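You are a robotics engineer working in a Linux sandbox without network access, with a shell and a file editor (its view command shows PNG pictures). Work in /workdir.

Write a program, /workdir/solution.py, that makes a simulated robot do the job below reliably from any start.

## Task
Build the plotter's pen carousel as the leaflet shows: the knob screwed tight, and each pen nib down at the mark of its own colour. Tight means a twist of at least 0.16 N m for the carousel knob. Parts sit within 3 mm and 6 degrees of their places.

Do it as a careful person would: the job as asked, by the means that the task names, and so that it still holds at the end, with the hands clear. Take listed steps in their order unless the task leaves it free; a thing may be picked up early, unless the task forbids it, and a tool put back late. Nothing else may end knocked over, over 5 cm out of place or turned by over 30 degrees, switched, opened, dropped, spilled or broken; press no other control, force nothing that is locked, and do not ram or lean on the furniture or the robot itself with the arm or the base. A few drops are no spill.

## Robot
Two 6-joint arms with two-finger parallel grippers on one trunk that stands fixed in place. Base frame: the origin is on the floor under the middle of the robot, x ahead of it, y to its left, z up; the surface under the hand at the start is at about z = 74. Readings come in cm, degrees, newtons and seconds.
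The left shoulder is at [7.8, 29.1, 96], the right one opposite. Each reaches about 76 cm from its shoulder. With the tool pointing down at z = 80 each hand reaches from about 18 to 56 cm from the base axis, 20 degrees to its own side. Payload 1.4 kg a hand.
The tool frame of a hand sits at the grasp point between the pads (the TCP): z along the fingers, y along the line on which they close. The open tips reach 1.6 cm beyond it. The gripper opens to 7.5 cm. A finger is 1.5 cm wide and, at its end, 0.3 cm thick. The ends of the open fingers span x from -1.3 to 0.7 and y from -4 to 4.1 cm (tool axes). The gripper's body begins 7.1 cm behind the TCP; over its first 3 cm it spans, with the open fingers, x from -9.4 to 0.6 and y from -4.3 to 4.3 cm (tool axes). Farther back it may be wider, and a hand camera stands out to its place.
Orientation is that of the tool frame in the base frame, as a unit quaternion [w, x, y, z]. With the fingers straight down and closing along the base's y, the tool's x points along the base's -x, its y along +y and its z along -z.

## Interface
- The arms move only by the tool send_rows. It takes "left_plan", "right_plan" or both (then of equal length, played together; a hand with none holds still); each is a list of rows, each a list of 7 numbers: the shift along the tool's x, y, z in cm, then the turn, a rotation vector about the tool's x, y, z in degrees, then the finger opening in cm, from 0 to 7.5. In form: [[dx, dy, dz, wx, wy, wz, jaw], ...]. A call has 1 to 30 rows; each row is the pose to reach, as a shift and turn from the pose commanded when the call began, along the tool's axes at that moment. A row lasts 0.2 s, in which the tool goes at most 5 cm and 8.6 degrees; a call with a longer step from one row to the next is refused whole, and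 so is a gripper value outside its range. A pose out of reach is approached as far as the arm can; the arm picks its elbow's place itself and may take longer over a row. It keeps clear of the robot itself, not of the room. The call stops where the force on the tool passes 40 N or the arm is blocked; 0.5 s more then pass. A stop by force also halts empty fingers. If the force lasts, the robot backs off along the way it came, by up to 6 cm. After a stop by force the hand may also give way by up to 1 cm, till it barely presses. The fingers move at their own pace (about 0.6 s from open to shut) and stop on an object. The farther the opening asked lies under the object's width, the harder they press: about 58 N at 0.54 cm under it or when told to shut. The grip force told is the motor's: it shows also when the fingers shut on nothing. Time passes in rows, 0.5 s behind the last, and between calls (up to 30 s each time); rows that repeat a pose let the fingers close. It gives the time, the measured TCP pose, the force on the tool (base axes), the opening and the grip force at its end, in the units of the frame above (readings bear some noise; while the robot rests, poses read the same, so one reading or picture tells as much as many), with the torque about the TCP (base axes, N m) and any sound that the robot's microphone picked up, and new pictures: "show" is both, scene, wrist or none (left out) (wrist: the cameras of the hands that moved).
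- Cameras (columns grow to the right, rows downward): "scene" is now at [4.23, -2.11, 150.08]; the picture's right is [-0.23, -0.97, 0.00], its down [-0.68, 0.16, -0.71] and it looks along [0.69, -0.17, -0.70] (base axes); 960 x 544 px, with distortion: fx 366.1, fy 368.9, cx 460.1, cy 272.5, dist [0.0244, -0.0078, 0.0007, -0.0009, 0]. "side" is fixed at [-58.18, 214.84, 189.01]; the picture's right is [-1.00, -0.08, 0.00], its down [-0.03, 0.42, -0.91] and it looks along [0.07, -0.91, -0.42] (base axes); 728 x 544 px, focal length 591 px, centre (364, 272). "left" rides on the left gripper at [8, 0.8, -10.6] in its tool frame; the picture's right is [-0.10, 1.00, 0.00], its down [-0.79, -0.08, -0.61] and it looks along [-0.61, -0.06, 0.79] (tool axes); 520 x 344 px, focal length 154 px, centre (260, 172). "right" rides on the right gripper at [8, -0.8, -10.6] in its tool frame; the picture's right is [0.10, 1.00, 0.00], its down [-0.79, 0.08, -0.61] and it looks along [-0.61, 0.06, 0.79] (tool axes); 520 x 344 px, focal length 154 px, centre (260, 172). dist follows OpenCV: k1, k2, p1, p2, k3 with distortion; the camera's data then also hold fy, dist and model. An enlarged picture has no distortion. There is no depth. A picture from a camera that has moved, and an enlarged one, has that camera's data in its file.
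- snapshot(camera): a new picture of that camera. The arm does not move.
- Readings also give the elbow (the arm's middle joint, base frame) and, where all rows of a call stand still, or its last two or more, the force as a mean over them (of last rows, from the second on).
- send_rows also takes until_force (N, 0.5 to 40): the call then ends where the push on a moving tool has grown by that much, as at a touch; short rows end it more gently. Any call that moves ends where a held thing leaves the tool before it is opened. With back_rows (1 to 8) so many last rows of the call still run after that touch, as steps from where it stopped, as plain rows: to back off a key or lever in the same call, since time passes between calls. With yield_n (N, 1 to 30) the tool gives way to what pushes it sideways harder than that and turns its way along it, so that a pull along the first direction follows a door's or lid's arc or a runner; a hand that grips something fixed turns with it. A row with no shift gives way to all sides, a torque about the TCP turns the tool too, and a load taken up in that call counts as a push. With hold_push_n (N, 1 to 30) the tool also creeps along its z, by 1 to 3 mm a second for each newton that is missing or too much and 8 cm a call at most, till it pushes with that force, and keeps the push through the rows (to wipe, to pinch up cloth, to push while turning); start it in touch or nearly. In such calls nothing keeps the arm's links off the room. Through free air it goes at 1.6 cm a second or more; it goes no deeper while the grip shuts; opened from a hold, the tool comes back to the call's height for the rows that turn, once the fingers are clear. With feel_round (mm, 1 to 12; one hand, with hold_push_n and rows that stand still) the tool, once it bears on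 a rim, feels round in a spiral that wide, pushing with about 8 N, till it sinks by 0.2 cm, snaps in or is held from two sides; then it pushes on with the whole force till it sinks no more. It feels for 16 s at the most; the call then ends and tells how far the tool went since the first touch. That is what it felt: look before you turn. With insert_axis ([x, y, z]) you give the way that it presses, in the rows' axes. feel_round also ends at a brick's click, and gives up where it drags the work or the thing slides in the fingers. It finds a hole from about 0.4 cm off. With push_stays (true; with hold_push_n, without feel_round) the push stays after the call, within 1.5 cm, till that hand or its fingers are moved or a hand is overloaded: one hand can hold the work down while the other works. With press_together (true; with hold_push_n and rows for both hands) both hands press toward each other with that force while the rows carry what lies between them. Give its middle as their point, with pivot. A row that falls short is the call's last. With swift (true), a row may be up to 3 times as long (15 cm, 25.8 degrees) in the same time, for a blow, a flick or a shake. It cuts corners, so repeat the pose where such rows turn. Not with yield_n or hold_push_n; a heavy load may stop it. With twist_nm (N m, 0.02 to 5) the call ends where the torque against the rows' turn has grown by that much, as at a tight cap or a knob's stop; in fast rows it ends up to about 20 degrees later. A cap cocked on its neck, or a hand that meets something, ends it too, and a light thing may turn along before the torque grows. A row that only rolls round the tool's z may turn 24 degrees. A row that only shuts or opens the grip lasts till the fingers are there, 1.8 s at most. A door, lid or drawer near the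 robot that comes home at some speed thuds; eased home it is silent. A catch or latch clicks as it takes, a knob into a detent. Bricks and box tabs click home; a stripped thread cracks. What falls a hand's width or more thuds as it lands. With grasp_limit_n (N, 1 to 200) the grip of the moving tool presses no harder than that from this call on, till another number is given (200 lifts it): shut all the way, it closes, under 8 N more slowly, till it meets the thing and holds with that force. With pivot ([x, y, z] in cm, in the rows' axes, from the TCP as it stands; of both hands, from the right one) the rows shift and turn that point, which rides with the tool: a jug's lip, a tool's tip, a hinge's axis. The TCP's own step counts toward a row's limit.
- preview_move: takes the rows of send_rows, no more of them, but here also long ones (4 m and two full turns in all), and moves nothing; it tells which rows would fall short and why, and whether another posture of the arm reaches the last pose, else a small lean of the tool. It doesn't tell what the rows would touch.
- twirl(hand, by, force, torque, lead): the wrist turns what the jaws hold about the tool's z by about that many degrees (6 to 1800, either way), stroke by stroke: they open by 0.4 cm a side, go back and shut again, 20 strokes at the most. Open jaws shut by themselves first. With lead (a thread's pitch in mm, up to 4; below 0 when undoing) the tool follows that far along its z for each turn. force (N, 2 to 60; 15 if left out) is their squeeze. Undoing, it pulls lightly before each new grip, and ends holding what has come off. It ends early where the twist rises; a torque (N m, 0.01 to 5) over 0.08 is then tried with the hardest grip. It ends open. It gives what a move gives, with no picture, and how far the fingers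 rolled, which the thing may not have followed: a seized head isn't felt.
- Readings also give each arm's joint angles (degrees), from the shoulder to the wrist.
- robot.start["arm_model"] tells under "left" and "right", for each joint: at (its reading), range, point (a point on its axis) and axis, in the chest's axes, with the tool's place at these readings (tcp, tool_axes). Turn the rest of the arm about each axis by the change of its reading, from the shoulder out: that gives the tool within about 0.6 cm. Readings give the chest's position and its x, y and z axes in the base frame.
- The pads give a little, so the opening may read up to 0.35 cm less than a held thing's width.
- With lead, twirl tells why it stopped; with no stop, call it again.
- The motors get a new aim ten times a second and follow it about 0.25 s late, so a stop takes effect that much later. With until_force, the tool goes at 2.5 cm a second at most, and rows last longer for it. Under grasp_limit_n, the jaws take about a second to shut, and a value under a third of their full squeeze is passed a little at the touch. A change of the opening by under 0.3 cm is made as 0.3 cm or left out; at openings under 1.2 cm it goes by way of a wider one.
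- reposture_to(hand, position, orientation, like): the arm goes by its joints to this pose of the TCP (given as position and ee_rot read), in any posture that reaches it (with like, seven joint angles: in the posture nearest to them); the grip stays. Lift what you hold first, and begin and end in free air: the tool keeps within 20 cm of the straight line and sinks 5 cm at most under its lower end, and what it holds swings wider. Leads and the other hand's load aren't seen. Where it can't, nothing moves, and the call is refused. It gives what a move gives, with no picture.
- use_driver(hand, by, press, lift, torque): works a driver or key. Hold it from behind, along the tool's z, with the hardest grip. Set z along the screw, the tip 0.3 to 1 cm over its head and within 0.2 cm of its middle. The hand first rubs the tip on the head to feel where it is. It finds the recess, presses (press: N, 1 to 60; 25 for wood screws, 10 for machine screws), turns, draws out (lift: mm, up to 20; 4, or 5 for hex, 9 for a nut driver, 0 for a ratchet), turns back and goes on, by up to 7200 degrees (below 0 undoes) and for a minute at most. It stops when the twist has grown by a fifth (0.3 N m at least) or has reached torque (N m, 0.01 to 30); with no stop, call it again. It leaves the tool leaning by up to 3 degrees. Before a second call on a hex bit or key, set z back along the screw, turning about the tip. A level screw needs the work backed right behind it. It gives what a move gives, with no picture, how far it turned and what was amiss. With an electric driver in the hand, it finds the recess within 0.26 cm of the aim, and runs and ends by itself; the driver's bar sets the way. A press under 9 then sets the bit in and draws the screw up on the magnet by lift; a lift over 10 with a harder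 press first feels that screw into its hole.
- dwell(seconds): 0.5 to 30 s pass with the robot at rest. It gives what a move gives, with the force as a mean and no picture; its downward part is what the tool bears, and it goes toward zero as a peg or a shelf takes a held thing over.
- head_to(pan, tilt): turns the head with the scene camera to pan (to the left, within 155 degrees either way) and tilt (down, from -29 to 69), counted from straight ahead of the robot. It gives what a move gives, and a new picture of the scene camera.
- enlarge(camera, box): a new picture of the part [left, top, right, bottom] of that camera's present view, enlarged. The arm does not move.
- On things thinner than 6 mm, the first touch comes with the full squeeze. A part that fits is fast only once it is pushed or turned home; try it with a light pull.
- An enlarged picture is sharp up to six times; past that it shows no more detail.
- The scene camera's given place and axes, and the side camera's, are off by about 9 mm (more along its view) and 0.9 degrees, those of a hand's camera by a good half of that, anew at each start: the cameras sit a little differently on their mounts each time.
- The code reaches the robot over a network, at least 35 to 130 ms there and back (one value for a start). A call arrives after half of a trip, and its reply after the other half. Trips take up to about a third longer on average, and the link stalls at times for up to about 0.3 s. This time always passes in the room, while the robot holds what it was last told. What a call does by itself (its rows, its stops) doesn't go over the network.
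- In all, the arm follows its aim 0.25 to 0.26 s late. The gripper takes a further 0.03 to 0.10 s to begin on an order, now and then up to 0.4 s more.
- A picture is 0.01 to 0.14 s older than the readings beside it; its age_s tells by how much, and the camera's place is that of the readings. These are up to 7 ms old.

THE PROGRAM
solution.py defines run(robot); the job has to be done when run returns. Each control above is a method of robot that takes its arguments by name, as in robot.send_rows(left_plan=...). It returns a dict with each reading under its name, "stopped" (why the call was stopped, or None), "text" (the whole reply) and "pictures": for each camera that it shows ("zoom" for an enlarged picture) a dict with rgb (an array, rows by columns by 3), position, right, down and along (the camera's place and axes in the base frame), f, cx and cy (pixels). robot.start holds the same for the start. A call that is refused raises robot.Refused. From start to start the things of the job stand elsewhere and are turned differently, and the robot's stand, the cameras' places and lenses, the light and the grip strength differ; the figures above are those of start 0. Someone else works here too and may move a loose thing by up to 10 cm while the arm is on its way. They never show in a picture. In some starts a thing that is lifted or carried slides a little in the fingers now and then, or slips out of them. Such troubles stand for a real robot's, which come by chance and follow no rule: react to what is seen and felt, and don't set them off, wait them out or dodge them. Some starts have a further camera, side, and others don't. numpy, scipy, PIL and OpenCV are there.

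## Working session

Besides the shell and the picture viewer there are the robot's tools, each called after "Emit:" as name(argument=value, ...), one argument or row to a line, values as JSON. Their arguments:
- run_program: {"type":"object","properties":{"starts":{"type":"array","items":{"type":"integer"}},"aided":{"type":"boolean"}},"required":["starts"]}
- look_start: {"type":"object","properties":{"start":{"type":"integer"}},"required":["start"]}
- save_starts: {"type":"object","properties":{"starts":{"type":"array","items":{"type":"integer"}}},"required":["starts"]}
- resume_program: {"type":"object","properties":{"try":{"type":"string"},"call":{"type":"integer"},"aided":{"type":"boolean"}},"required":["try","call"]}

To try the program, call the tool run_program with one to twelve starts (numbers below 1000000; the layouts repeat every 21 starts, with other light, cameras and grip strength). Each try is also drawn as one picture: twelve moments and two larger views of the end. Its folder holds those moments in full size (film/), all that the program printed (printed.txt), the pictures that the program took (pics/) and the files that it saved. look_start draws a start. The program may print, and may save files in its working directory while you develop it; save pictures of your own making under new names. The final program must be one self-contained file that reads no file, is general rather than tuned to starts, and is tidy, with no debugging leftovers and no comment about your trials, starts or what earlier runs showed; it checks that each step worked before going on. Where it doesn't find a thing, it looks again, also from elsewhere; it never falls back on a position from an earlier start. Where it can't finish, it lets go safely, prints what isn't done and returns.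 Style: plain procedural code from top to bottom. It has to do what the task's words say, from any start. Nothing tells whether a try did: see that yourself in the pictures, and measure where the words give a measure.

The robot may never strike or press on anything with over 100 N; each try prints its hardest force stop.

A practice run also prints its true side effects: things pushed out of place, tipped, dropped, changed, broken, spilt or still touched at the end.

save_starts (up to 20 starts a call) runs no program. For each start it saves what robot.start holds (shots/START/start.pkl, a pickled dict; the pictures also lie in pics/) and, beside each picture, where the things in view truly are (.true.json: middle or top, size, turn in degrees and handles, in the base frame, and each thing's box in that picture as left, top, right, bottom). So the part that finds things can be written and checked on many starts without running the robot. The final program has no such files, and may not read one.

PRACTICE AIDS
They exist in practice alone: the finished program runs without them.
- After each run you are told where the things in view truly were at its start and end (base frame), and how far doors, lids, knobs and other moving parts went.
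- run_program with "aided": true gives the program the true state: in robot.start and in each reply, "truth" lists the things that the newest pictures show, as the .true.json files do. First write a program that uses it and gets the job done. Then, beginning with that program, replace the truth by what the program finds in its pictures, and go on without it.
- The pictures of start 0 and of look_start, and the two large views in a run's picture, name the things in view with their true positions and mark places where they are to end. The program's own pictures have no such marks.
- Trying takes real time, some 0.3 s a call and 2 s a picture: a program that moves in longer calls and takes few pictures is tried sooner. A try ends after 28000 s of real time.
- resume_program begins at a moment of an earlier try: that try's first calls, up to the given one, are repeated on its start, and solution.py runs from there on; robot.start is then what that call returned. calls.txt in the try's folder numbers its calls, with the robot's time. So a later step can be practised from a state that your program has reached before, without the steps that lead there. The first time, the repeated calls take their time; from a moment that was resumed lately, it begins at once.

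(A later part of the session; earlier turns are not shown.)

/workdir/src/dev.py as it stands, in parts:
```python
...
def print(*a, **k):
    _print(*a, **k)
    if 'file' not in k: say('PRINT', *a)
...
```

Emit:
run_program(
  starts=[10,13,19,3,4,8],
  aided=true,
)

```text
start 10: the program ran to its end; ended at 5318 s after 3263 calls; force stops 0; side effects: pc spacer on the floor; pc purple on the floor; picture: runs/018_start10/film.png
truly, at the start (base frame, cm): carousel base middle [51.9, -7.4, 77.6], turned -92.0 degrees; spacer tube middle [62.6, -47.8, 75.9], turned -81.0 degrees; guide disc middle [60.2, 24.2, 75.7], turned -47.0 degrees; black carousel pen middle [45.8, 15.6, 79.2], turned -95.0 degrees; red carousel pen middle [47.3, -34.7, 79.2], turned -92.0 degrees; orange carousel pen middle [47.0, -43.5, 79.2], turned -92.0 degrees; yellow carousel pen middle [46.5, 24.3, 79.2], turned -95.0 degrees; green carousel pen middle [45.4, 11.2, 79.2], turned -95.0 degrees; blue carousel pen middle [47.4, -30.3, 79.2], turned -92.0 degrees; purple carousel pen middle [46.2, 20.0, 79.2], turned -95.0 degrees; pink carousel pen middle [47.1, -39.1, 79.2], turned -92.0 degrees; carousel knob middle [58.4, -39.9, 76.0], turned -44.0 degrees; carousel disc board middle [52.4, 17.2, 76.6], turned -95.0 degrees; carousel knob board middle [53.6, -37.1, 76.6], turned -92.0 degrees; small yellow t-shirt middle [34.7, 50.8, 77.5], its own corners (two of the hem, then the upper outer ends) [[26.9, 50.1, 74.5], [34.1, 51.1, 74.5], [39.8, 40.7, 74.5], [29.3, 58.3, 74.5]], the middle of its top edge [43.2, 48.4, 74.9], 21% lying open; shirt tote middle [45.2, 49.5, 77.0], turned -90.0 degrees
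truly, at the end (base frame, cm): carousel base middle [34.6, -5.0, 77.6], turned -49.0 degrees; spacer tube middle [-25.6, -162.3, 1.7], turned -123.0 degrees; guide disc middle [34.5, -5.0, 77.5], turned -49.0 degrees; black carousel pen middle [58.2, -6.3, 74.9], turned -56.0 degrees; red carousel pen middle [32.9, -25.7, 74.9], turned -171.0 degrees; orange carousel pen middle [43.1, -9.9, 74.8], turned 18.0 degrees; yellow carousel pen middle [35.5, 5.8, 74.9], turned 85.0 degrees; green carousel pen middle [29.9, 16.3, 74.9], turned -19.0 degrees; blue carousel pen middle [44.6, -7.4, 75.4], turned 99.0 degrees; purple carousel pen middle [73.3, 22.5, 0.9], turned -124.0 degrees; pink carousel pen middle [39.2, -20.9, 74.9], turned 11.0 degrees; carousel knob middle [53.4, -41.2, 76.0], turned -46.0 degrees; small yellow t-shirt middle [34.7, 50.8, 77.5], its own corners (two of the hem, then the upper outer ends) [[26.9, 50.1, 74.5], [34.1, 51.1, 74.5], [39.8, 40.7, 74.5], [29.3, 58.3, 74.5]], the middle of its top edge [43.2, 48.4, 74.9], 21% lying open; shirt tote middle [45.2, 49.5, 77.0], turned -90.0 degrees; small green t-shirt middle [55.6, 50.2, 77.6], its own corners (two of the hem, then the upper outer ends) [[53.8, 49.4, 76.5], [55.9, 48.8, 74.5], [57.5, 56.3, 74.5], [58.0, 39.8, 75.2]], the middle of its top edge [61.8, 49.9, 74.5], 20% lying open
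n: the right hand did not get there: it fell short; looking again
orange pen: the right hand did not get there: it fell short; looking again
orange pen: the right hand did not get there: it fell short; looking again
orange pen: the right hand did not get there: it fell short; looking again
orange pen: the right hand did not get there: it fell short; looking again
GAVE UP the orange pen could not be set in place
blue pen: the right hand did not get there: DROPPED; looking again
blue pen: the right hand did not get there: it fell short; looking again
blue pen: the right hand did not get there: it fell short; looking again
blue pen: the right hand did not get there: it fell short; looking again
blue pen: the right hand did not get there: it fell short; looking again
blue pen: the right hand did not get there: it fell short; looking again
GAVE UP the blue pen could not be set in place
green pen: the left hand did not get there: DROPPED; looking again
green pen: the left hand did not get there: it fell short; looking again
green pen: the left hand did not get there: it fell short; looking again
green pen: the left hand did not get there: it fell short; looking again
green pen: the left hand did not get there: it fell short; looking again
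green pen: the left hand did not get there: it fell short; looking again
GAVE UP the green pen could not be set in place
pink pen: the right hand did not get there: DROPPED; looking again
pink pen: the right hand did not get there: it fell short; looking again
pink pen: the right hand did not get there: it fell short; looking again
pink pen: the right hand did not get there: it fell short; looking again
pink pen: the right hand did not get there: it fell short; looking again
pink pen: the right hand did not get there: it fell short; looking again
GAVE UP the pink pen could not be set in place
purple pen: the left hand did not get there: DROPPED; looking again
purple pen: the left hand did not get there: it fell short; looking again
purple pen: the right hand did not get there: it fell short; looking again
purple pen: the right hand did not get there: it fell short; looking again
purple pen: the right hand did not get there: it fell short; looking again
purple pen: the right hand did not get there: it fell short; looking again
GAVE UP the purple pen could not be set in place
Stopped: the base is not where it was.
Not done: tube, disc, knob
The right hand could not be cleared away: the right hand did not get there: it fell short

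start 13: the program ran to its end; ended at 5584 s after 3407 calls; force stops 0; side effects: none; picture: runs/018_start13/film.png
truly, at the start (base frame, cm): carousel base middle [56.7, -16.3, 77.6], turned -95.0 degrees; spacer tube middle [68.3, -52.9, 75.8], turned 73.0 degrees; guide disc middle [67.5, 7.5, 75.7], turned 15.0 degrees; black carousel pen middle [52.0, 10.8, 79.2], turned -90.0 degrees; red carousel pen middle [52.6, -39.7, 79.2], turned -91.0 degrees; orange carousel pen middle [52.5, -48.5, 79.2], turned -91.0 degrees; yellow carousel pen middle [52.0, 19.6, 79.2], turned -90.0 degrees; green carousel pen middle [52.0, 6.4, 79.2], turned -90.0 degrees; blue carousel pen middle [52.7, -35.3, 79.2], turned -91.0 degrees; purple carousel pen middle [52.0, 15.2, 79.2], turned -90.0 degrees; pink carousel pen middle [52.6, -44.1, 79.2], turned -91.0 degrees; carousel knob middle [58.6, -53.8, 75.2], turned -172.0 degrees; carousel knob board middle [59.0, -42.0, 76.6], turned -91.0 degrees; carousel disc board middle [58.4, 13.0, 76.6], turned -90.0 degrees; small yellow t-shirt middle [39.7, 45.8, 77.5], its own corners (two of the hem, then the upper outer ends) [[31.9, 45.1, 74.5], [39.1, 46.1, 74.5], [44.7, 35.7, 74.5], [34.3, 53.3, 74.5]], the middle of its top edge [48.2, 43.4, 74.9], 21% lying open
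truly, at the end (base frame, cm): carousel base middle [34.9, -6.2, 77.6], turned -48.0 degrees; spacer tube middle [34.8, -6.2, 76.8], turned 172.0 degrees; guide disc middle [34.9, -6.2, 79.1], turned 41.0 degrees; black carousel pen middle [36.4, 14.0, 74.8], turned -117.0 degrees; red carousel pen middle [36.0, -25.5, 74.8], turned 101.0 degrees; orange carousel pen middle [39.1, -31.8, 74.8], turned 120.0 degrees; yellow carousel pen middle [53.5, 31.2, 74.8], turned 94.0 degrees; green carousel pen middle [36.7, -2.3, 78.8], turned -90.0 degrees; blue carousel pen middle [30.0, -19.2, 74.9], turned 115.0 degrees; purple carousel pen middle [39.2, 20.9, 74.8], turned -91.0 degrees; pink carousel pen middle [29.3, -31.4, 74.9], turned -52.0 degrees; carousel knob middle [34.9, -6.2, 81.2], turned 141.0 degrees; small yellow t-shirt middle [39.7, 45.8, 77.5], its own corners (two of the hem, then the upper outer ends) [[31.9, 45.1, 74.5], [39.1, 46.1, 74.5], [44.7, 35.7, 74.5], [34.3, 53.3, 74.5]], the middle of its top edge [48.2, 43.4, 74.9], 21% lying open; shirt tote middle [50.2, 44.5, 77.0], turned -90.0 degrees; carousel knob board middle [59.0, -42.1, 76.6], turned -91.0 degrees
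ng again
yellow pen: the yellow pen is not where it was; looking again
yellow pen: the yellow pen is not where it was; looking again
GAVE UP the yellow pen could not be set in place
orange pen: the right hand did not get there: DROPPED; looking again
orange pen: the right hand did not get there: stopped in row 2 (right hand): the arm was blocked (hand on something outside); the commanded pose is now the measured one; looking again
orange pen: no grip was found that suits the orange pen; looking again
orange pen: no grip was found that suits the orange pen; looking again
orange pen: the orange pen is not where it was; looking again
orange pen: no grip was found that suits the orange pen; looking again
GAVE UP the orange pen could not be set in place
blue pen: the right hand did not get there: DROPPED; looking again
blue pen: the right hand did not get there: it fell short; looking again
blue pen: the right hand did not get there: stopped in row 10 (right hand): the held thing left the tool; the commanded pose is now the measured one; looking again
blue pen: the fingers missed the blue pen; looking again
blue pen: no grip was found that suits the blue pen; looking again
blue pen: no grip was found that suits the blue pen; looking again
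GAVE UP the blue pen could not be set in place
green pen: the left hand did not get there: DROPPED; looking again
pink pen: the right hand did not get there: DROPPED; looking again
pink pen: no grip was found that suits the pink pen; looking again
pink pen: no grip was found that suits the pink pen; looking again
pink pen: no grip was found that suits the pink pen; looking again
pink pen: no grip was found that suits the pink pen; looking again
pink pen: no grip was found that suits the pink pen; looking again
GAVE UP the pink pen could not be set in place
purple pen: the left hand did not get there: DROPPED; looking again
purple pen: the right hand did not get there: it fell short; looking again
purple pen: no grip was found that suits the purple pen; looking again
purple pen: the left hand did not get there: stopped in row 4 (left hand): the held thing left the tool; the commanded pose is now the measured one; looking again
purple pen: no grip was found that suits the purple pen; looking again
purple pen: the left hand did not get there: stopped in row 4 (left hand): the held thing left the tool; the commanded pose is now the measured one; looking again
GAVE UP the purple pen could not be set in place
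The carousel is built.

start 19: the program ran to its end; ended at 5191 s after 3022 calls; force stops 1, the hardest at 43 N; side effects: none; picture: runs/018_start19/film.png
truly, at the start (base frame, cm): carousel base middle [57.2, -9.3, 77.6], turned -105.0 degrees; spacer tube middle [61.9, -30.6, 76.2], turned -81.0 degrees; guide disc middle [62.0, 13.2, 75.7], turned 5.0 degrees; black carousel pen middle [52.0, 15.8, 79.2], turned -90.0 degrees; red carousel pen middle [52.8, -37.5, 79.2], turned -89.0 degrees; orange carousel pen middle [53.0, -46.3, 79.2], turned -89.0 degrees; yellow carousel pen middle [52.0, 24.6, 79.2], turned -90.0 degrees; green carousel pen middle [52.0, 11.4, 79.2], turned -90.0 degrees; blue carousel pen middle [52.7, -33.1, 79.2], turned -89.0 degrees; purple carousel pen middle [52.0, 20.2, 79.2], turned -90.0 degrees; pink carousel pen middle [52.9, -41.9, 79.2], turned -89.0 degrees; carousel knob middle [59.5, -47.0, 76.0], turned -4.0 degrees; carousel disc board middle [58.4, 18.0, 76.6], turned -90.0 degrees; carousel knob board middle [59.3, -39.5, 76.6], turned -89.0 degrees; small yellow t-shirt middle [39.7, 50.8, 77.5], its own corners (two of the hem, then the upper outer ends) [[31.9, 50.1, 74.5], [39.1, 51.1, 74.5], [44.8, 40.7, 74.5], [34.3, 58.3, 74.5]], the middle of its top edge [48.2, 48.4, 74.9], 21% lying open
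truly, at the end (base frame, cm): carousel base middle [35.2, -6.5, 77.6], turned -48.0 degrees; spacer tube middle [35.3, -6.5, 76.8], turned -36.0 degrees; guide disc middle [35.2, -6.5, 79.1], turned 41.0 degrees; black carousel pen middle [36.7, 13.7, 74.9], turned -33.0 degrees; red carousel pen middle [36.4, -25.1, 74.9], turned -76.0 degrees; orange carousel pen middle [27.8, -18.0, 74.9], turned 131.0 degrees; yellow carousel pen middle [38.9, -29.5, 74.9], turned -83.0 degrees; green carousel pen middle [43.8, -19.4, 74.9], turned -129.0 degrees; blue carousel pen middle [29.5, -19.2, 74.8], turned -78.0 degrees; purple carousel pen middle [30.6, 18.6, 74.8], turned 76.0 degrees; pink carousel pen middle [28.4, -31.1, 74.8], turned 103.0 degrees; carousel knob middle [35.2, -6.5, 81.2], turned 57.0 degrees; small yellow t-shirt middle [39.7, 50.8, 77.5], its own corners (two of the hem, then the upper outer ends) [[31.9, 50.1, 74.5], [39.1, 51.1, 74.5], [44.8, 40.7, 74.5], [34.3, 58.3, 74.5]], the middle of its top edge [48.2, 48.4, 74.9], 21% lying open; shirt tote middle [50.2, 49.5, 77.0], turned -90.0 degrees; carousel knob board middle [59.3, -39.6, 76.6], turned -89.0 degrees
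: the orange pen is not where it was; looking again
orange pen: the orange pen is not where it was; looking again
orange pen: the orange pen is not where it was; looking again
orange pen: the orange pen is not where it was; looking again
GAVE UP the orange pen could not be set in place
blue pen: the right hand did not get there: DROPPED; looking again
blue pen: no grip was found that suits the blue pen; looking again
blue pen: the blue pen is not where it was; looking again
blue pen: the right hand did not get there: stopped in row 3 (right hand): the force on the tool changed by as much as was asked; the commanded pose now lies on the row's line, as far along as the tool got; looking again
blue pen: the blue pen is not where it was; looking again
blue pen: no grip was found that suits the blue pen; looking again
GAVE UP the blue pen could not be set in place
green pen: the left hand did not get there: DROPPED; looking again
green pen: the green pen is not where it was; looking again
green pen: the left hand did not get there: stopped in row 2 (left hand): the force on the tool passed its limit at 43 N (the readings are from after the stop); the commanded pose is now the measured one; looking again
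green pen: the green pen is not where it was; looking again
green pen: the green pen is not where it was; looking again
green pen: the right hand did not get there: it fell short; looking again
GAVE UP the green pen could not be set in place
pink pen: the right hand did not get there: DROPPED; looking again
pink pen: the right hand did not get there: stopped in row 4 (right hand): the held thing left the tool; the commanded pose is now the measured one; looking again
pink pen: no grip was found that suits the pink pen; looking again
pink pen: no grip was found that suits the pink pen; looking again
pink pen: no grip was found that suits the pink pen; looking again
pink pen: no grip was found that suits the pink pen; looking again
GAVE UP the pink pen could not be set in place
purple pen: the left hand did not get there: DROPPED; looking again
purple pen: no grip was found that suits the purple pen; looking again
purple pen: no grip was found that suits the purple pen; looking again
purple pen: no grip was found that suits the purple pen; looking again
purple pen: no grip was found that suits the purple pen; looking again
purple pen: no grip was found that suits the purple pen; looking again
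GAVE UP the purple pen could not be set in place
The carousel is built.

start 3: the program ran to its end; ended at 3831 s after 2069 calls; force stops 0; side effects: none; picture: runs/018_start3/film.png
truly, at the start (base frame, cm): carousel base middle [52.8, -20.5, 77.6], turned -79.0 degrees; spacer tube middle [55.7, -38.9, 76.2], turned -16.0 degrees; guide disc middle [59.5, 4.0, 75.7], turned -56.0 degrees; black carousel pen middle [46.7, 5.7, 79.2], turned -82.0 degrees; red carousel pen middle [46.3, -44.9, 79.2], turned -91.0 degrees; orange carousel pen middle [46.1, -53.7, 79.2], turned -91.0 degrees; yellow carousel pen middle [45.5, 14.4, 79.2], turned -82.0 degrees; green carousel pen middle [47.3, 1.3, 79.2], turned -82.0 degrees; blue carousel pen middle [46.3, -40.5, 79.2], turned -91.0 degrees; purple carousel pen middle [46.1, 10.0, 79.2], turned -82.0 degrees; pink carousel pen middle [46.2, -49.3, 79.2], turned -91.0 degrees; carousel knob middle [63.3, -58.3, 75.4], turned 84.0 degrees; carousel disc board middle [52.7, 8.7, 76.6], turned -82.0 degrees; carousel knob board middle [52.6, -47.2, 76.6], turned -91.0 degrees; small yellow t-shirt middle [34.7, 40.8, 77.5], its own corners (two of the hem, then the upper outer ends) [[26.9, 40.1, 74.5], [34.1, 41.1, 74.5], [39.7, 30.7, 74.5], [29.3, 48.3, 74.5]], the middle of its top edge [43.2, 38.4, 74.9], 21% lying open; shirt tote middle [45.2, 39.5, 77.0], turned -90.0 degrees
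truly, at the end (base frame, cm): carousel base middle [35.1, -6.7, 77.6], turned -48.0 degrees; spacer tube middle [35.1, -6.7, 76.8], turned 42.0 degrees; guide disc middle [35.1, -6.7, 79.1], turned -48.0 degrees; black carousel pen middle [65.8, -1.1, 74.8], turned -95.0 degrees; red carousel pen middle [35.8, -16.2, 74.8], turned -118.0 degrees; orange carousel pen middle [62.0, -2.1, 74.9], turned 87.0 degrees; yellow carousel pen middle [39.4, -32.0, 74.8], turned 83.0 degrees; green carousel pen middle [41.7, 11.7, 74.8], turned -163.0 degrees; blue carousel pen middle [33.6, -2.6, 78.8], turned 19.0 degrees; purple carousel pen middle [31.1, -4.9, 78.8], turned -133.0 degrees; pink carousel pen middle [34.8, -25.8, 74.9], turned -10.0 degrees; carousel knob middle [35.1, -6.7, 81.2], turned 116.0 degrees; small yellow t-shirt middle [34.7, 40.8, 77.5], its own corners (two of the hem, then the upper outer ends) [[26.9, 40.1, 74.5], [34.1, 41.1, 74.5], [39.7, 30.7, 74.5], [29.3, 48.3, 74.5]], the middle of its top edge [43.2, 38.4, 74.9], 21% lying open; shirt tote middle [45.2, 39.5, 77.0], turned -90.0 degrees; carousel knob board middle [52.5, -47.2, 76.6], turned -91.0 degrees; small green t-shirt middle [55.6, 40.2, 77.6], its own corners (two of the hem, then the upper outer ends) [[53.8, 39.4, 76.5], [55.9, 38.8, 74.5], [57.5, 46.3, 74.5], [58.0, 29.8, 75.2]], the middle of its top edge [61.8, 39.9, 74.5], 20% lying open
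get there: DROPPED; looking again
orange pen: the left hand did not get there: stopped in row 5 (left hand): the force on the tool changed by as much as was asked; the commanded pose now lies on the row's line, as far along as the tool got; looking again
orange pen: the left hand did not get there: stopped in row 5 (left hand): the force on the tool changed by as much as was asked; the commanded pose now lies on the row's line, as far along as the tool got; looking again
orange pen: the left hand did not get there: stopped in row 5 (left hand): the force on the tool changed by as much as was asked; the commanded pose now lies on the row's line, as far along as the tool got; looking again
orange pen: the left hand did not get there: stopped in row 4 (left hand): the force on the tool changed by as much as was asked; the commanded pose now lies on the row's line, as far along as the tool got; looking again
orange pen: the left hand did not get there: stopped in row 5 (left hand): the force on the tool changed by as much as was asked; the commanded pose now lies on the row's line, as far along as the tool got; looking again
GAVE UP the orange pen could not be set in place
blue pen: the right hand did not get there: DROPPED; looking again
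blue pen: no grip was found that suits the blue pen; looking again
blue pen: no grip was found that suits the blue pen; looking again
blue pen: no grip was found that suits the blue pen; looking again
blue pen: the right hand did not get there: it fell short; looking again
green pen: the right hand did not get there: DROPPED; looking again
green pen: the green pen is not where it was; looking again
green pen: the green pen is not where it was; looking again
green pen: the green pen is not where it was; looking again
green pen: the green pen is not where it was; looking again
green pen: the green pen is not where it was; looking again
GAVE UP the green pen could not be set in place
pink pen: the pink pen is not where it was; looking again
pink pen: the right hand did not get there: DROPPED; looking again
pink pen: the right hand did not get there: it fell short; looking again
pink pen: the right hand did not get there: it fell short; looking again
pink pen: the right hand did not get there: it fell short; looking again
pink pen: the right hand did not get there: it fell short; looking again
GAVE UP the pink pen could not be set in place
purple pen: the left hand did not get there: DROPPED; looking again
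The carousel is built.

start 4: the program ran to its end; ended at 5341 s after 3116 calls; force stops 1, the hardest at 44 N; side effects: none; picture: runs/018_start4/film.png
truly, at the start (base frame, cm): carousel base middle [51.8, -14.7, 77.6], turned -87.0 degrees; spacer tube middle [56.1, -35.4, 76.2], turned -35.0 degrees; guide disc middle [56.6, 6.9, 75.7], turned -104.0 degrees; black carousel pen middle [47.5, 12.9, 79.2], turned -92.0 degrees; red carousel pen middle [46.9, -40.3, 79.2], turned -89.0 degrees; orange carousel pen middle [47.1, -49.1, 79.2], turned -89.0 degrees; yellow carousel pen middle [47.8, 21.7, 79.2], turned -92.0 degrees; green carousel pen middle [47.3, 8.5, 79.2], turned -92.0 degrees; blue carousel pen middle [46.9, -35.9, 79.2], turned -89.0 degrees; purple carousel pen middle [47.6, 17.3, 79.2], turned -92.0 degrees; pink carousel pen middle [47.0, -44.7, 79.2], turned -89.0 degrees; carousel knob middle [56.7, -48.7, 76.0], turned 115.0 degrees; carousel disc board middle [53.9, 14.9, 76.6], turned -92.0 degrees; carousel knob board middle [53.4, -42.4, 76.6], turned -89.0 degrees; small yellow t-shirt middle [34.7, 45.8, 77.5], its own corners (two of the hem, then the upper outer ends) [[26.9, 45.1, 74.5], [34.1, 46.1, 74.5], [39.7, 35.7, 74.5], [29.3, 53.3, 74.5]], the middle of its top edge [43.2, 43.4, 74.9], 21% lying open; shirt tote middle [45.2, 44.5, 77.0], turned -90.0 degrees
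truly, at the end (base frame, cm): carousel base middle [35.0, -7.2, 77.6], turned -49.0 degrees; spacer tube middle [35.1, -7.2, 76.8], turned 18.0 degrees; guide disc middle [35.0, -7.2, 79.1], turned -138.0 degrees; black carousel pen middle [29.7, 5.9, 74.9], turned -102.0 degrees; red carousel pen middle [20.1, 18.8, 74.9], turned 13.0 degrees; orange carousel pen middle [36.3, -25.1, 74.9], turned 113.0 degrees; yellow carousel pen middle [36.1, 23.1, 74.8], turned 62.0 degrees; green carousel pen middle [35.5, 47.4, 80.5], turned 143.0 degrees; blue carousel pen middle [36.1, -32.8, 74.8], turned -96.0 degrees; purple carousel pen middle [47.6, 17.4, 79.2], turned -92.0 degrees; pink carousel pen middle [47.2, -45.3, 79.2], turned -89.0 degrees; carousel knob middle [35.0, -7.2, 81.2], turned -157.0 degrees; small yellow t-shirt middle [34.6, 45.9, 77.1], its own corners (two of the hem, then the upper outer ends) [[26.9, 45.1, 74.5], [34.1, 46.1, 74.5], [39.8, 35.7, 74.5], [29.3, 53.3, 74.5]], the middle of its top edge [43.2, 43.3, 74.9], 21% lying open; shirt tote middle [45.2, 44.5, 77.0], turned -90.0 degrees; small green t-shirt middle [55.6, 45.2, 77.6], its own corners (two of the hem, then the upper outer ends) [[53.8, 44.4, 76.5], [55.9, 43.8, 74.5], [57.5, 51.3, 74.5], [58.0, 34.8, 75.2]], the middle of its top edge [61.8, 44.9, 74.5], 20% lying open; carousel knob board middle [53.6, -43.0, 76.6], turned -89.0 degrees
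ain
orange pen: the orange pen is not where it was; looking again
orange pen: no grip was found that suits the orange pen; looking again
GAVE UP the orange pen could not be set in place
blue pen: the right hand did not get there: DROPPED; looking again
blue pen: no grip was found that suits the blue pen; looking again
blue pen: no grip was found that suits the blue pen; looking again
blue pen: no grip was found that suits the blue pen; looking again
blue pen: no grip was found that suits the blue pen; looking again
blue pen: no grip was found that suits the blue pen; looking again
GAVE UP the blue pen could not be set in place
green pen: the left hand did not get there: DROPPED; looking again
green pen: the left hand did not get there: it fell short; looking again
green pen: the left hand did not get there: it fell short; looking again
green pen: the left hand did not get there: it fell short; looking again
green pen: the left hand did not get there: it fell short; looking again
green pen: the left hand did not get there: it fell short; looking again
GAVE UP the green pen could not be set in place
The left hand could not be cleared away: no free room on the table
pink pen: the left hand did not get there: it fell short; looking again
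pink pen: the left hand did not get there: it fell short; looking again
pink pen: the left hand did not get there: it fell short; looking again
pink pen: the left hand did not get there: it fell short; looking again
pink pen: the left hand did not get there: it fell short; looking again
pink pen: the left hand did not get there: it fell short; looking again
GAVE UP the pink pen could not be set in place
The left hand could not be cleared away: the left hand did not get there: it fell short
purple pen: the left hand did not get there: it fell short; looking again
purple pen: the left hand did not get there: it fell short; looking again
purple pen: the left hand did not get there: it fell short; looking again
purple pen: the left hand did not get there: it fell short; looking again
purple pen: the left hand did not get there: it fell short; looking again
purple pen: the left hand did not get there: it fell short; looking again
GAVE UP the purple pen could not be set in place
The left hand could not be cleared away: the left hand did not get there: it fell short
Stopped: the left hand did not get there: it fell short.
Not done: the last check
The left hand could not be cleared away: the left hand did not get there: it fell short

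start 8: the program ran to its end; ended at 5463 s after 3377 calls; force stops 0; side effects: none; picture: runs/018_start8/film.png
truly, at the start (base frame, cm): carousel base middle [52.2, -19.0, 77.6], turned -90.0 degrees; spacer tube middle [58.6, -49.9, 76.2], turned 68.0 degrees; guide disc middle [58.0, -0.2, 75.7], turned -60.0 degrees; black carousel pen middle [47.6, 6.8, 79.2], turned -91.0 degrees; red carousel pen middle [48.4, -47.5, 79.2], turned -104.0 degrees; orange carousel pen middle [46.3, -56.0, 79.2], turned -104.0 degrees; yellow carousel pen middle [47.7, 15.6, 79.2], turned -91.0 degrees; green carousel pen middle [47.5, 2.4, 79.2], turned -91.0 degrees; blue carousel pen middle [49.4, -43.2, 79.2], turned -104.0 degrees; purple carousel pen middle [47.7, 11.2, 79.2], turned -91.0 degrees; pink carousel pen middle [47.4, -51.7, 79.2], turned -104.0 degrees; carousel knob middle [59.3, -58.6, 76.0], turned 33.0 degrees; carousel disc board middle [54.0, 8.9, 76.6], turned -91.0 degrees; carousel knob board middle [54.1, -51.1, 76.6], turned -104.0 degrees; small yellow t-shirt middle [34.7, 40.8, 77.5], its own corners (two of the hem, then the upper outer ends) [[26.9, 40.1, 74.5], [34.1, 41.1, 74.5], [39.7, 30.7, 74.5], [29.3, 48.3, 74.5]], the middle of its top edge [43.2, 38.4, 74.9], 21% lying open; shirt tote middle [45.2, 39.5, 77.0], turned -90.0 degrees
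truly, at the end (base frame, cm): carousel base middle [34.9, -6.4, 77.6], turned -49.0 degrees; spacer tube middle [35.0, -6.5, 76.8], turned 130.0 degrees; guide disc middle [34.9, -6.3, 79.1], turned -49.0 degrees; black carousel pen middle [39.2, -32.0, 74.8], turned 90.0 degrees; red carousel pen middle [36.3, -25.0, 74.9], turned -63.0 degrees; orange carousel pen middle [30.8, -24.4, 74.9], turned 134.0 degrees; yellow carousel pen middle [45.3, 20.1, 74.9], turned 117.0 degrees; green carousel pen middle [36.8, -2.4, 78.8], turned -7.0 degrees; blue carousel pen middle [33.5, -2.2, 78.8], turned -162.0 degrees; purple carousel pen middle [29.2, -19.1, 74.8], turned -65.0 degrees; pink carousel pen middle [30.8, -7.8, 78.8], turned -7.0 degrees; carousel knob middle [34.9, -6.4, 81.2], turned -50.0 degrees; small yellow t-shirt middle [34.7, 40.8, 77.5], its own corners (two of the hem, then the upper outer ends) [[26.9, 40.1, 74.5], [34.1, 41.1, 74.5], [39.7, 30.7, 74.5], [29.3, 48.3, 74.5]], the middle of its top edge [43.2, 38.4, 74.9], 21% lying open; shirt tote middle [45.2, 39.5, 77.0], turned -90.0 degrees; carousel knob board middle [54.1, -51.1, 76.6], turned -104.0 degrees; small green t-shirt middle [55.6, 40.2, 77.6], its own corners (two of the hem, then the upper outer ends) [[53.8, 39.4, 76.5], [55.9, 38.8, 74.5], [57.5, 46.3, 74.5], [58.0, 29.8, 75.2]], the middle of its top edge [61.8, 39.9, 74.5], 20% lying open
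gain
red pen: no grip was found that suits the red pen; looking again
red pen: no grip was found that suits the red pen; looking again
red pen: no grip was found that suits the red pen; looking again
GAVE UP the red pen could not be set in place
black pen: the left hand did not get there: DROPPED; looking again
black pen: no grip was found that suits the black pen; looking again
black pen: no grip was found that suits the black pen; looking again
black pen: no grip was found that suits the black pen; looking again
black pen: no grip was found that suits the black pen; looking again
black pen: no grip was found that suits the black pen; looking again
GAVE UP the black pen could not be set in place
yellow pen: the left hand did not get there: DROPPED; looking again
yellow pen: no grip was found that suits the yellow pen; looking again
yellow pen: no grip was found that suits the yellow pen; looking again
yellow pen: no grip was found that suits the yellow pen; looking again
yellow pen: no grip was found that suits the yellow pen; looking again
yellow pen: no grip was found that suits the yellow pen; looking again
GAVE UP the yellow pen could not be set in place
orange pen: the right hand did not get there: DROPPED; looking again
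orange pen: the orange pen is not where it was; looking again
orange pen: no grip was found that suits the orange pen; looking again
orange pen: the orange pen is not where it was; looking again
orange pen: the orange pen is not where it was; looking again
orange pen: the orange pen is not where it was; looking again
GAVE UP the orange pen could not be set in place
blue pen: the right hand did not get there: DROPPED; looking again
blue pen: no grip was found that suits the blue pen; looking again
blue pen: the blue pen is not where it was; looking again
green pen: the left hand did not get there: DROPPED; looking again
pink pen: the right hand did not get there: DROPPED; looking again
pink pen: the pink pen does not sit in its place; looking again
purple pen: the left hand did not get there: DROPPED; looking again
purple pen: no grip was found that suits the purple pen; looking again
purple pen: no grip was found that suits the purple pen; looking again
purple pen: no grip was found that suits the purple pen; looking again
purple pen: no grip was found that suits the purple pen; looking again
purple pen: no grip was found that suits the purple pen; looking again
GAVE UP the purple pen could not be set in place
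The carousel is built.
```

```bash
cd /workdir && W=170 ./lg 018_start8 'do_step black' 75 '^(take|stage|DROP|PRINT|   ->|search|  L)'
```

```text
take black
 -> left square pitch 20 heading -11 outward -29 lean 20 room 2.3
 L290 black 0.70 g7 at [47.85 7.25 79.01] moved [0.3 0.1 -0.16] [1.1 -0.1 -0.] tilt 1.2 y-91.0 t0
 L291 black 0.67 g1 at [47.83 7.2 79.08] moved [-0.02 -0.05 0.07] [-0.1 -0.1 -0.] tilt 1.1 y-91.0 t0
 L292 black 0.63 g3 at [47.89 7.21 83.47] moved [0.03 -0.01 -0.05] [0.1 1. 0.] tilt 1.4 y-90.0 t0
 -> grip point [0.03 -0. 1.02] lean 21.0 side 0.1
DROP black at [33.41 -9.38 92.76] 6/8
PRINT black pen: the left hand did not get there: DROPPED; looking again
search scene
 L293 base 0.69 g6 at [34.69 -5.94 78.64] moved [-1.67 -2.06 0.52] [-0.4 0.7 -3.6] tilt 0.8 y-49.0 t0
 L294 base 0.70 g7 at [35.45 -5.81 77.59] moved [0.37 0.19 -0.14] [0. -0. 0.2] tilt 0.0 y-49.0 t0
 -> sag -0.05 head [2.23 1.83] twist [-0.68 -1.88 1.84]
 L295 base 0.67 g7 at [34.97 -6.11 77.64] moved [-0.46 -0.29 0.01] [-0.1 -0.1 -0.1] tilt 0.1 y-49.0 t0
 -> sag 0.07 head [2.23 1.83] twist [0.63 0.25 -0.07]
 L296 black 0.19 g5 at [32.36 -10.55 79.03] moved [-0.66 -0.52 0.25] [-0.4 2.7 -0.] tilt 2.7 y141.0 t94
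search scene
 L297 black 0.60 g122 at [33.1 -18.71 76.07] moved [0.65 -2.82 -2.7] [-75.4 57. -1.9] tilt 94.5 y141.0 t94
take black
 -> right square pitch 6 heading 52 outward 24 lean 100 room 2.2
 L298 black 0.59 g7 at [33. -19.13 74.81] moved [-0.41 -0.2 -0.45] [0.1 -0.1 0.] tilt 94.4 y141.0 t94
 L299 black 0.61 g1 at [32.98 -19.14 74.81] moved [-0.02 -0.02 -0.] [0.1 -0.1 0.] tilt 94.2 y141.0 t94
 L300 black 0.53 g3 at [32.89 -19. 76.58] moved [0.07 0.13 -0.04] [0.5 -0.4 -0.7] tilt 93.6 y140.0 t94
 -> grip point [-0.16 -0.01 1.19] lean 98.9 side -0.6
stage right
 L301 black 0.55 g3 at [39.02 -32.06 77.04] moved [-0.02 -0. 0.02] [0. 0.2 0.4] tilt 88.9 y87.0 t88
take black
 -> right square pitch 20 heading -4 outward -4 lean 69 room 5.2
 L302 black 0.52 g7 at [38.84 -32.04 74.8] moved [-0.16 -0.04 -0.03] [0.4 5.4 -0.2] tilt 94.3 y85.0 t94
 L303 black 0.56 g1 at [38.86 -32.05 74.83] moved [0.01 -0.01 0.03] [0. 0.3 0.1] tilt 94.6 y85.0 t94
 L304 black 0.48 g3 at [38.85 -31.97 76.56] moved [0. -0.04 -0.1] [0. -0.2 0.8] tilt 94.4 y86.0 t94
 -> grip point [-0.16 -0.01 1.27] lean 74.3 side 0.6
stage right
 L305 black 0.50 g3 at [39.02 -32.01 76.93] moved [0. 0. -0.02] [0. 0.1 -0.1] tilt 89.1 y87.0 t89
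take black
 -> right square pitch 20 heading -3 outward -3 lean 69 room 5.5
 L306 black 0.52 g7 at [38.96 -31.77 74.73] moved [-0.04 0.23 -0.09] [0.3 5.2 -1.2] tilt 94.5 y86.0 t94
 L307 black 0.54 g1 at [39.01 -31.77 74.86] moved [0.05 -0. 0.13] [0. 0.2 0.1] tilt 94.8 y86.0 t94
 L308 black 0.56 polished at [39.01 -31.77 74.85] moved [0.05 -0. 0.12] [-3.6 0.5 0.4] tilt 94.7 y86.0 t94
 L309 black 0.52 g3 at [39.02 -31.76 76.63] moved [0.01 -0.04 -0.11] [-0.1 -2.6 1.] tilt 92.0 y87.0 t91
 -> grip point [-0.22 -0. 1.12] lean 72.0 side 0.9
stage right
 L310 black 0.53 g3 at [39.06 -31.91 77.11] moved [0. 0.01 -0.01] [-0. -0. -0.2] tilt 91.9 y88.0 t91
take black
 -> right square pitch 20 heading -3 outward -3 lean 72 room 5.6
 L311 black 0.53 g7 at [38.68 -31.98 74.78] moved [-0.32 0.02 -0.07] [0.1 3. -0.1] tilt 95.0 y88.0 t94
 L312 black 0.57 g1 at [38.74 -32.12 74.84] moved [0.06 -0.14 0.06] [-0. -0.3 -0.2] tilt 94.7 y88.0 t94
 L313 black 0.51 g3 at [38.62 -32.11 76.58] moved [-0.01 0.01 -0.06] [-0. 0. -0.2] tilt 94.7 y88.0 t94
 -> grip point [-0.01 0. 1.32] lean 75.0 side -0.4
stage right
 L314 black 0.50 g3 at [39.12 -32.11 76.97] moved [0.01 0. -0.03] [-0. -0.2 0.] tilt 89.9 y86.0 t89
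take black
 -> right square pitch 20 heading -4 outward -3 lean 70 room 5.3
 L315 black 0.52 g7 at [38.97 -32.02 74.78] moved [-0.03 -0.02 -0.05] [0.3 4.5 0.1] tilt 94.5 y87.0 t94
 L316 black 0.55 g1 at [38.97 -32.12 74.81] moved [0. -0.1 0.03] [-0. 0.1 -0.1] tilt 94.6 y87.0 t94
 L317 black 0.52 g3 at [38.97 -32.2 76.58] moved [0.04 -0.03 -0.02] [0. -0.2 0.6] tilt 94.5 y88.0 t94
 -> grip point [-0.14 0. 1.2] lean 74.7 side 0.7
stage right
 L318 black 0.53 g3 at [39.02 -32.1 77.12] moved [0. 0. -0.01] [0. 0.1 -0.1] tilt 89.8 y87.0 t89
PRINT black pen: no grip was found that suits the black pen; looking again
search scene
 L319 base 0.69 g6 at [34.63 -5.97 78.65] moved [-1.74 -2.09 0.52] [-0.4 0.7 -3.6] tilt 0.8 y-49.0 t0
 L320 base 0.68 g7 at [35.31 -5.91 77.63] moved [0.29 0.12 -0.09] [0. 0. -0.3] tilt 0.0 y-49.0 t0
 -> sag -0.04 head [2.13 1.75] twist [-0.78 -1.9 1.59]
 L321 base 0.67 g7 at [34.94 -6.06 77.63] moved [-0.39 -0.16 0.01] [-0.1 -0.1 -0.1] tilt 0.1 y-49.0 t0
 -> sag 0.08 head [2.13 1.75] twist [0.5 0.24 -0.07]
 L322 black 0.19 g5 at [32.28 -10.58 79.15] moved [-0.7 -0.59 0.38] [-1.6 1.4 0.] tilt 2.1 y88.0 t94
search scene
 L323 black 0.62 g122 at [39.45 -31.66 75.52] moved [0.44 -2.19 -3.26] [7.3 93.3 2.6] tilt 93.5 y88.0 t94
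take black
 -> right square pitch 20 heading -3 outward -3 lean 73 room 5.8
 L324 black 0.50 g7 at [39.02 -31.89 74.92] moved [-0.56 -0.1 -0.32] [0.1 2.2 -0.3] tilt 95.6 y88.0 t94
 L325 black 0.54 g1 at [39.07 -31.91 74.86] moved [0.05 -0.02 -0.07] [-0. -0.8 0.1] tilt 94.8 y88.0 t94
 L326 black 0.48 g3 at [39.14 -31.95 76.54] moved [0.09 -0.05 -0.05] [0.1 -0.6 1.] tilt 94.2 y89.0 t94
 L327 black 0.50 polished at [39.14 -31.95 76.55] moved [0.09 -0.05 -0.05] [3.7 -0.7 0.7] tilt 94.2 y89.0 t94
 -> grip point [-0.19 -0. 1.13] lean 74.5 side 0.8
```

```bash
cd /workdir && python3 - <<'E'
import glob,re
# first "fell short" of every step, with the lines before it
for d in sorted(glob.glob('runs/018*')):
    L=open(d+'/log.txt').read().split('\n'); seen=set(); step=None; n=0
    for i,l in enumerate(L):
        if l.startswith('do_step'): step=l.split()[1]
        if l.startswith('PRINT') and 'fell short' in l and step not in seen and n<2:
            seen.add(step); n+=1; print('==',d[5:],step,i)
            k=max(j for j in range(i) if re.match(r'(take|stage|survey|insert|view_|line_up|   -> (l|r))',L[j]))
            print('  ',L[k][:120])
            for x in L[max(k+1,i-3):i]: print('  ',re.sub(r' +',' ',x)[:150])
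E
```

```text
== 018_start10 orange 4252
   survey
    #2818 4574s r [ 33.5 -10. 107.6] n6 d[-5.27 -3.8 2.95] err[-0.01 0.17 0.09] 0.4 F [1. 2. 1.] Tz 0.01 jaw 1.3 0 
    #2819 4577s r [ 37.3 -33.2 107.7] n27 d[-11.49 -43.97 -7.59] err[15.28 20.75 7.69] 49.3 F [ 1. 1. -0.] Tz -0.04 jaw 1.3 0 
== 018_start10 blue 4455
   survey
    #2938 4774s r [ 27.7 -8.2 110.4] n8 d[-7.06 -7.08 4.48] err[-0.03 -0.01 -0.09] 0.5 F [ 0. -0. 0.] Tz 0.04 jaw 1.3 0 
    #2939 4776s r [ 34.8 -22.1 110.3] n30 d[ -5.67 -45.77 -9.47] err[12.83 31.9 9.33] 70.5 F [ 0. 0. -0.] Tz -0.01 jaw 1.3 0 
== 018_start13 blue 3087
   stage right
   set_down right
    #2095 3571s r [ 48.4 -17.4 85.3] n6 d[-1.92 -0.57 6.92] err[-0.05 -0.02 -0.12] 0.3 F [ 2. 2. -1.] Tz -0.03 jaw 1.12 27 
    #2096 3572s r [ 45.2 -17.2 85.3] n21 d[-16.05 -0.55 -7.38] err[12.86 0.74 7.38] 58.8 F [-3. -3. -1.] Tz 0.04 jaw 1.12 27 
== 018_start13 purple 4534
      -> right square pitch 30 heading -31 outward 53 lean 58 room 1.9
    #3094 5082s l [33.1 7.1 84.1] n3 d[-0. 0. 4.5] err[0.07 0.12 0.23] 0.1 F [ 0. -0. -2.] Tz -0.01 jaw 2.42 0 
    #3095 5086s l [21.8 53.9 99.8] n20 d[-11.07 46.94 15.86] err[-0.16 -0.14 -0.2 ] 0.2 F [1. 0. 0.] Tz -0.04 jaw 2.42 0 
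    #3096 5090s r [41.9 -8.4 89.7] n29 d[ 11.34 60.58 -16.02] err[ 8.56 -14.92 5.87] 9.9 F [-2. -0. -0.] Tz 0.02 jaw 7.5 0 
== 018_start19 black 1221
      -> left square pitch 41 heading 6 outward -40 lean -53 room 2.2
    #854 1521s l [34.2 6.2 92.2] n10 d[ 0. 0. 15.] err[ 0.06 -0.07 0.18] 0.3 F [ 0. 1. -1.] Tz -0.02 jaw 1.1 27 
    #855 1528s l [34.1 -1.5 92.1] n30 d[-0.05 -7.75 -0.09] err[-0.03 0.08 -0.03] 1.3 F [ 3. -3. 1.] Tz 0.04 jaw 1.1 26 
    #856 1529s l [34. -1.4 91.9] n30 d[-1.8 -8.72 0.03] err[ 1.66 8.82 -0.24] 94.8 F [ 0. -1. 1.] Tz 0.01 jaw 1.1 27 
== 018_start19 yellow 1449
      -> right square pitch 45 heading 64 outward 27 lean -51 room 2.7
    -> grip point [-0.06 0.01 1.68] lean -49.7 side -0.3
    #1003 1840s r [52.9 -7. 92.6] n8 d[-0. 0. 15.] err[-0.03 -0.03 -0.26] 0.0 F [-1. 0. -1.] Tz 0.01 jaw 1.09 28 
    #1004 1846s r [46. -6.5 92.6] n30 d[-10.59 0.38 0.17] err[ 3.67 0.15 -0.13] 36.4 F [3. 1. 1.] Tz 0.02 jaw 1.09 29 
== 018_start3 blue 2488
      -> right square pitch 30 heading 25 outward 25 lean 60 room 1.5
    L525 blue 0.67 g3 at [ 30. -19.4 76.42] moved [-0.02 -0.02 -0.07] [ 0.9 -1.8 0.2] tilt 92.6 true [30.3, -19.7, 76.7] y-70.0 t92
    -> grip point [-0.21 -0.01 1.2 ] lean 62.7 side 0.1
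    #1713 3144s r [ 32.6 -18.5 88.6] n7 d[ 0. 0. 15.] err[ 0.12 -0.3 -3.85] 0.4 F [-1. -0. 0.] Tz -0.03 jaw 1.12 25 
== 018_start3 pink 2857
   survey
    #1956 3655s r [31.7 -9.2 95.9] n5 d[-0. -0. 6.] err[-0.03 -0.07 -2.57] 0.1 F [ 0. -0. -1.] Tz 0.02 jaw 1.3 0 
    #1957 3656s r [ 33.2 -11.9 96. ] n30 d[ -8.31 -44.02 4. ] err[ 9.82 41.3 -3.9 ] 156.9 F [-0. 1. 0.] Tz 0.0 jaw 1.3 0 
== 018_start4 green 4371
      -> left square pitch 35 heading -75 outward -64 lean -54 room 2.3
    -> grip point [ 0.13 -0.01 1.16] lean -59.9 side -0.1
    #3031 5196s l [ 28.8 -17.6 92.7] n8 d[ 0. 0. 15.] err[0.1 0.1 0.02] 0.0 F [-0. -0. -1.] Tz 0.01 jaw 1.14 28 
    #3032 5201s l [ 31.2 -14. 92.9] n30 d[ 6.48 10.16 -0.01] err[-4.03 -6.6 0.21] 64.5 F [-1. 1. -0.] Tz -0.06 jaw 1.14 27 
== 018_start4 pink 4445
      -> right square pitch 20 heading -17 outward -17 lean 20 room 7.3
    #3075 5291s l [34.8 45.8 97.6] n11 d[-0. 0. 7.5] err[-0.07 -0.02 -7.37] 0.2 F [ 0. 0. -1.] Tz -0.04 jaw 1.14 27 
```

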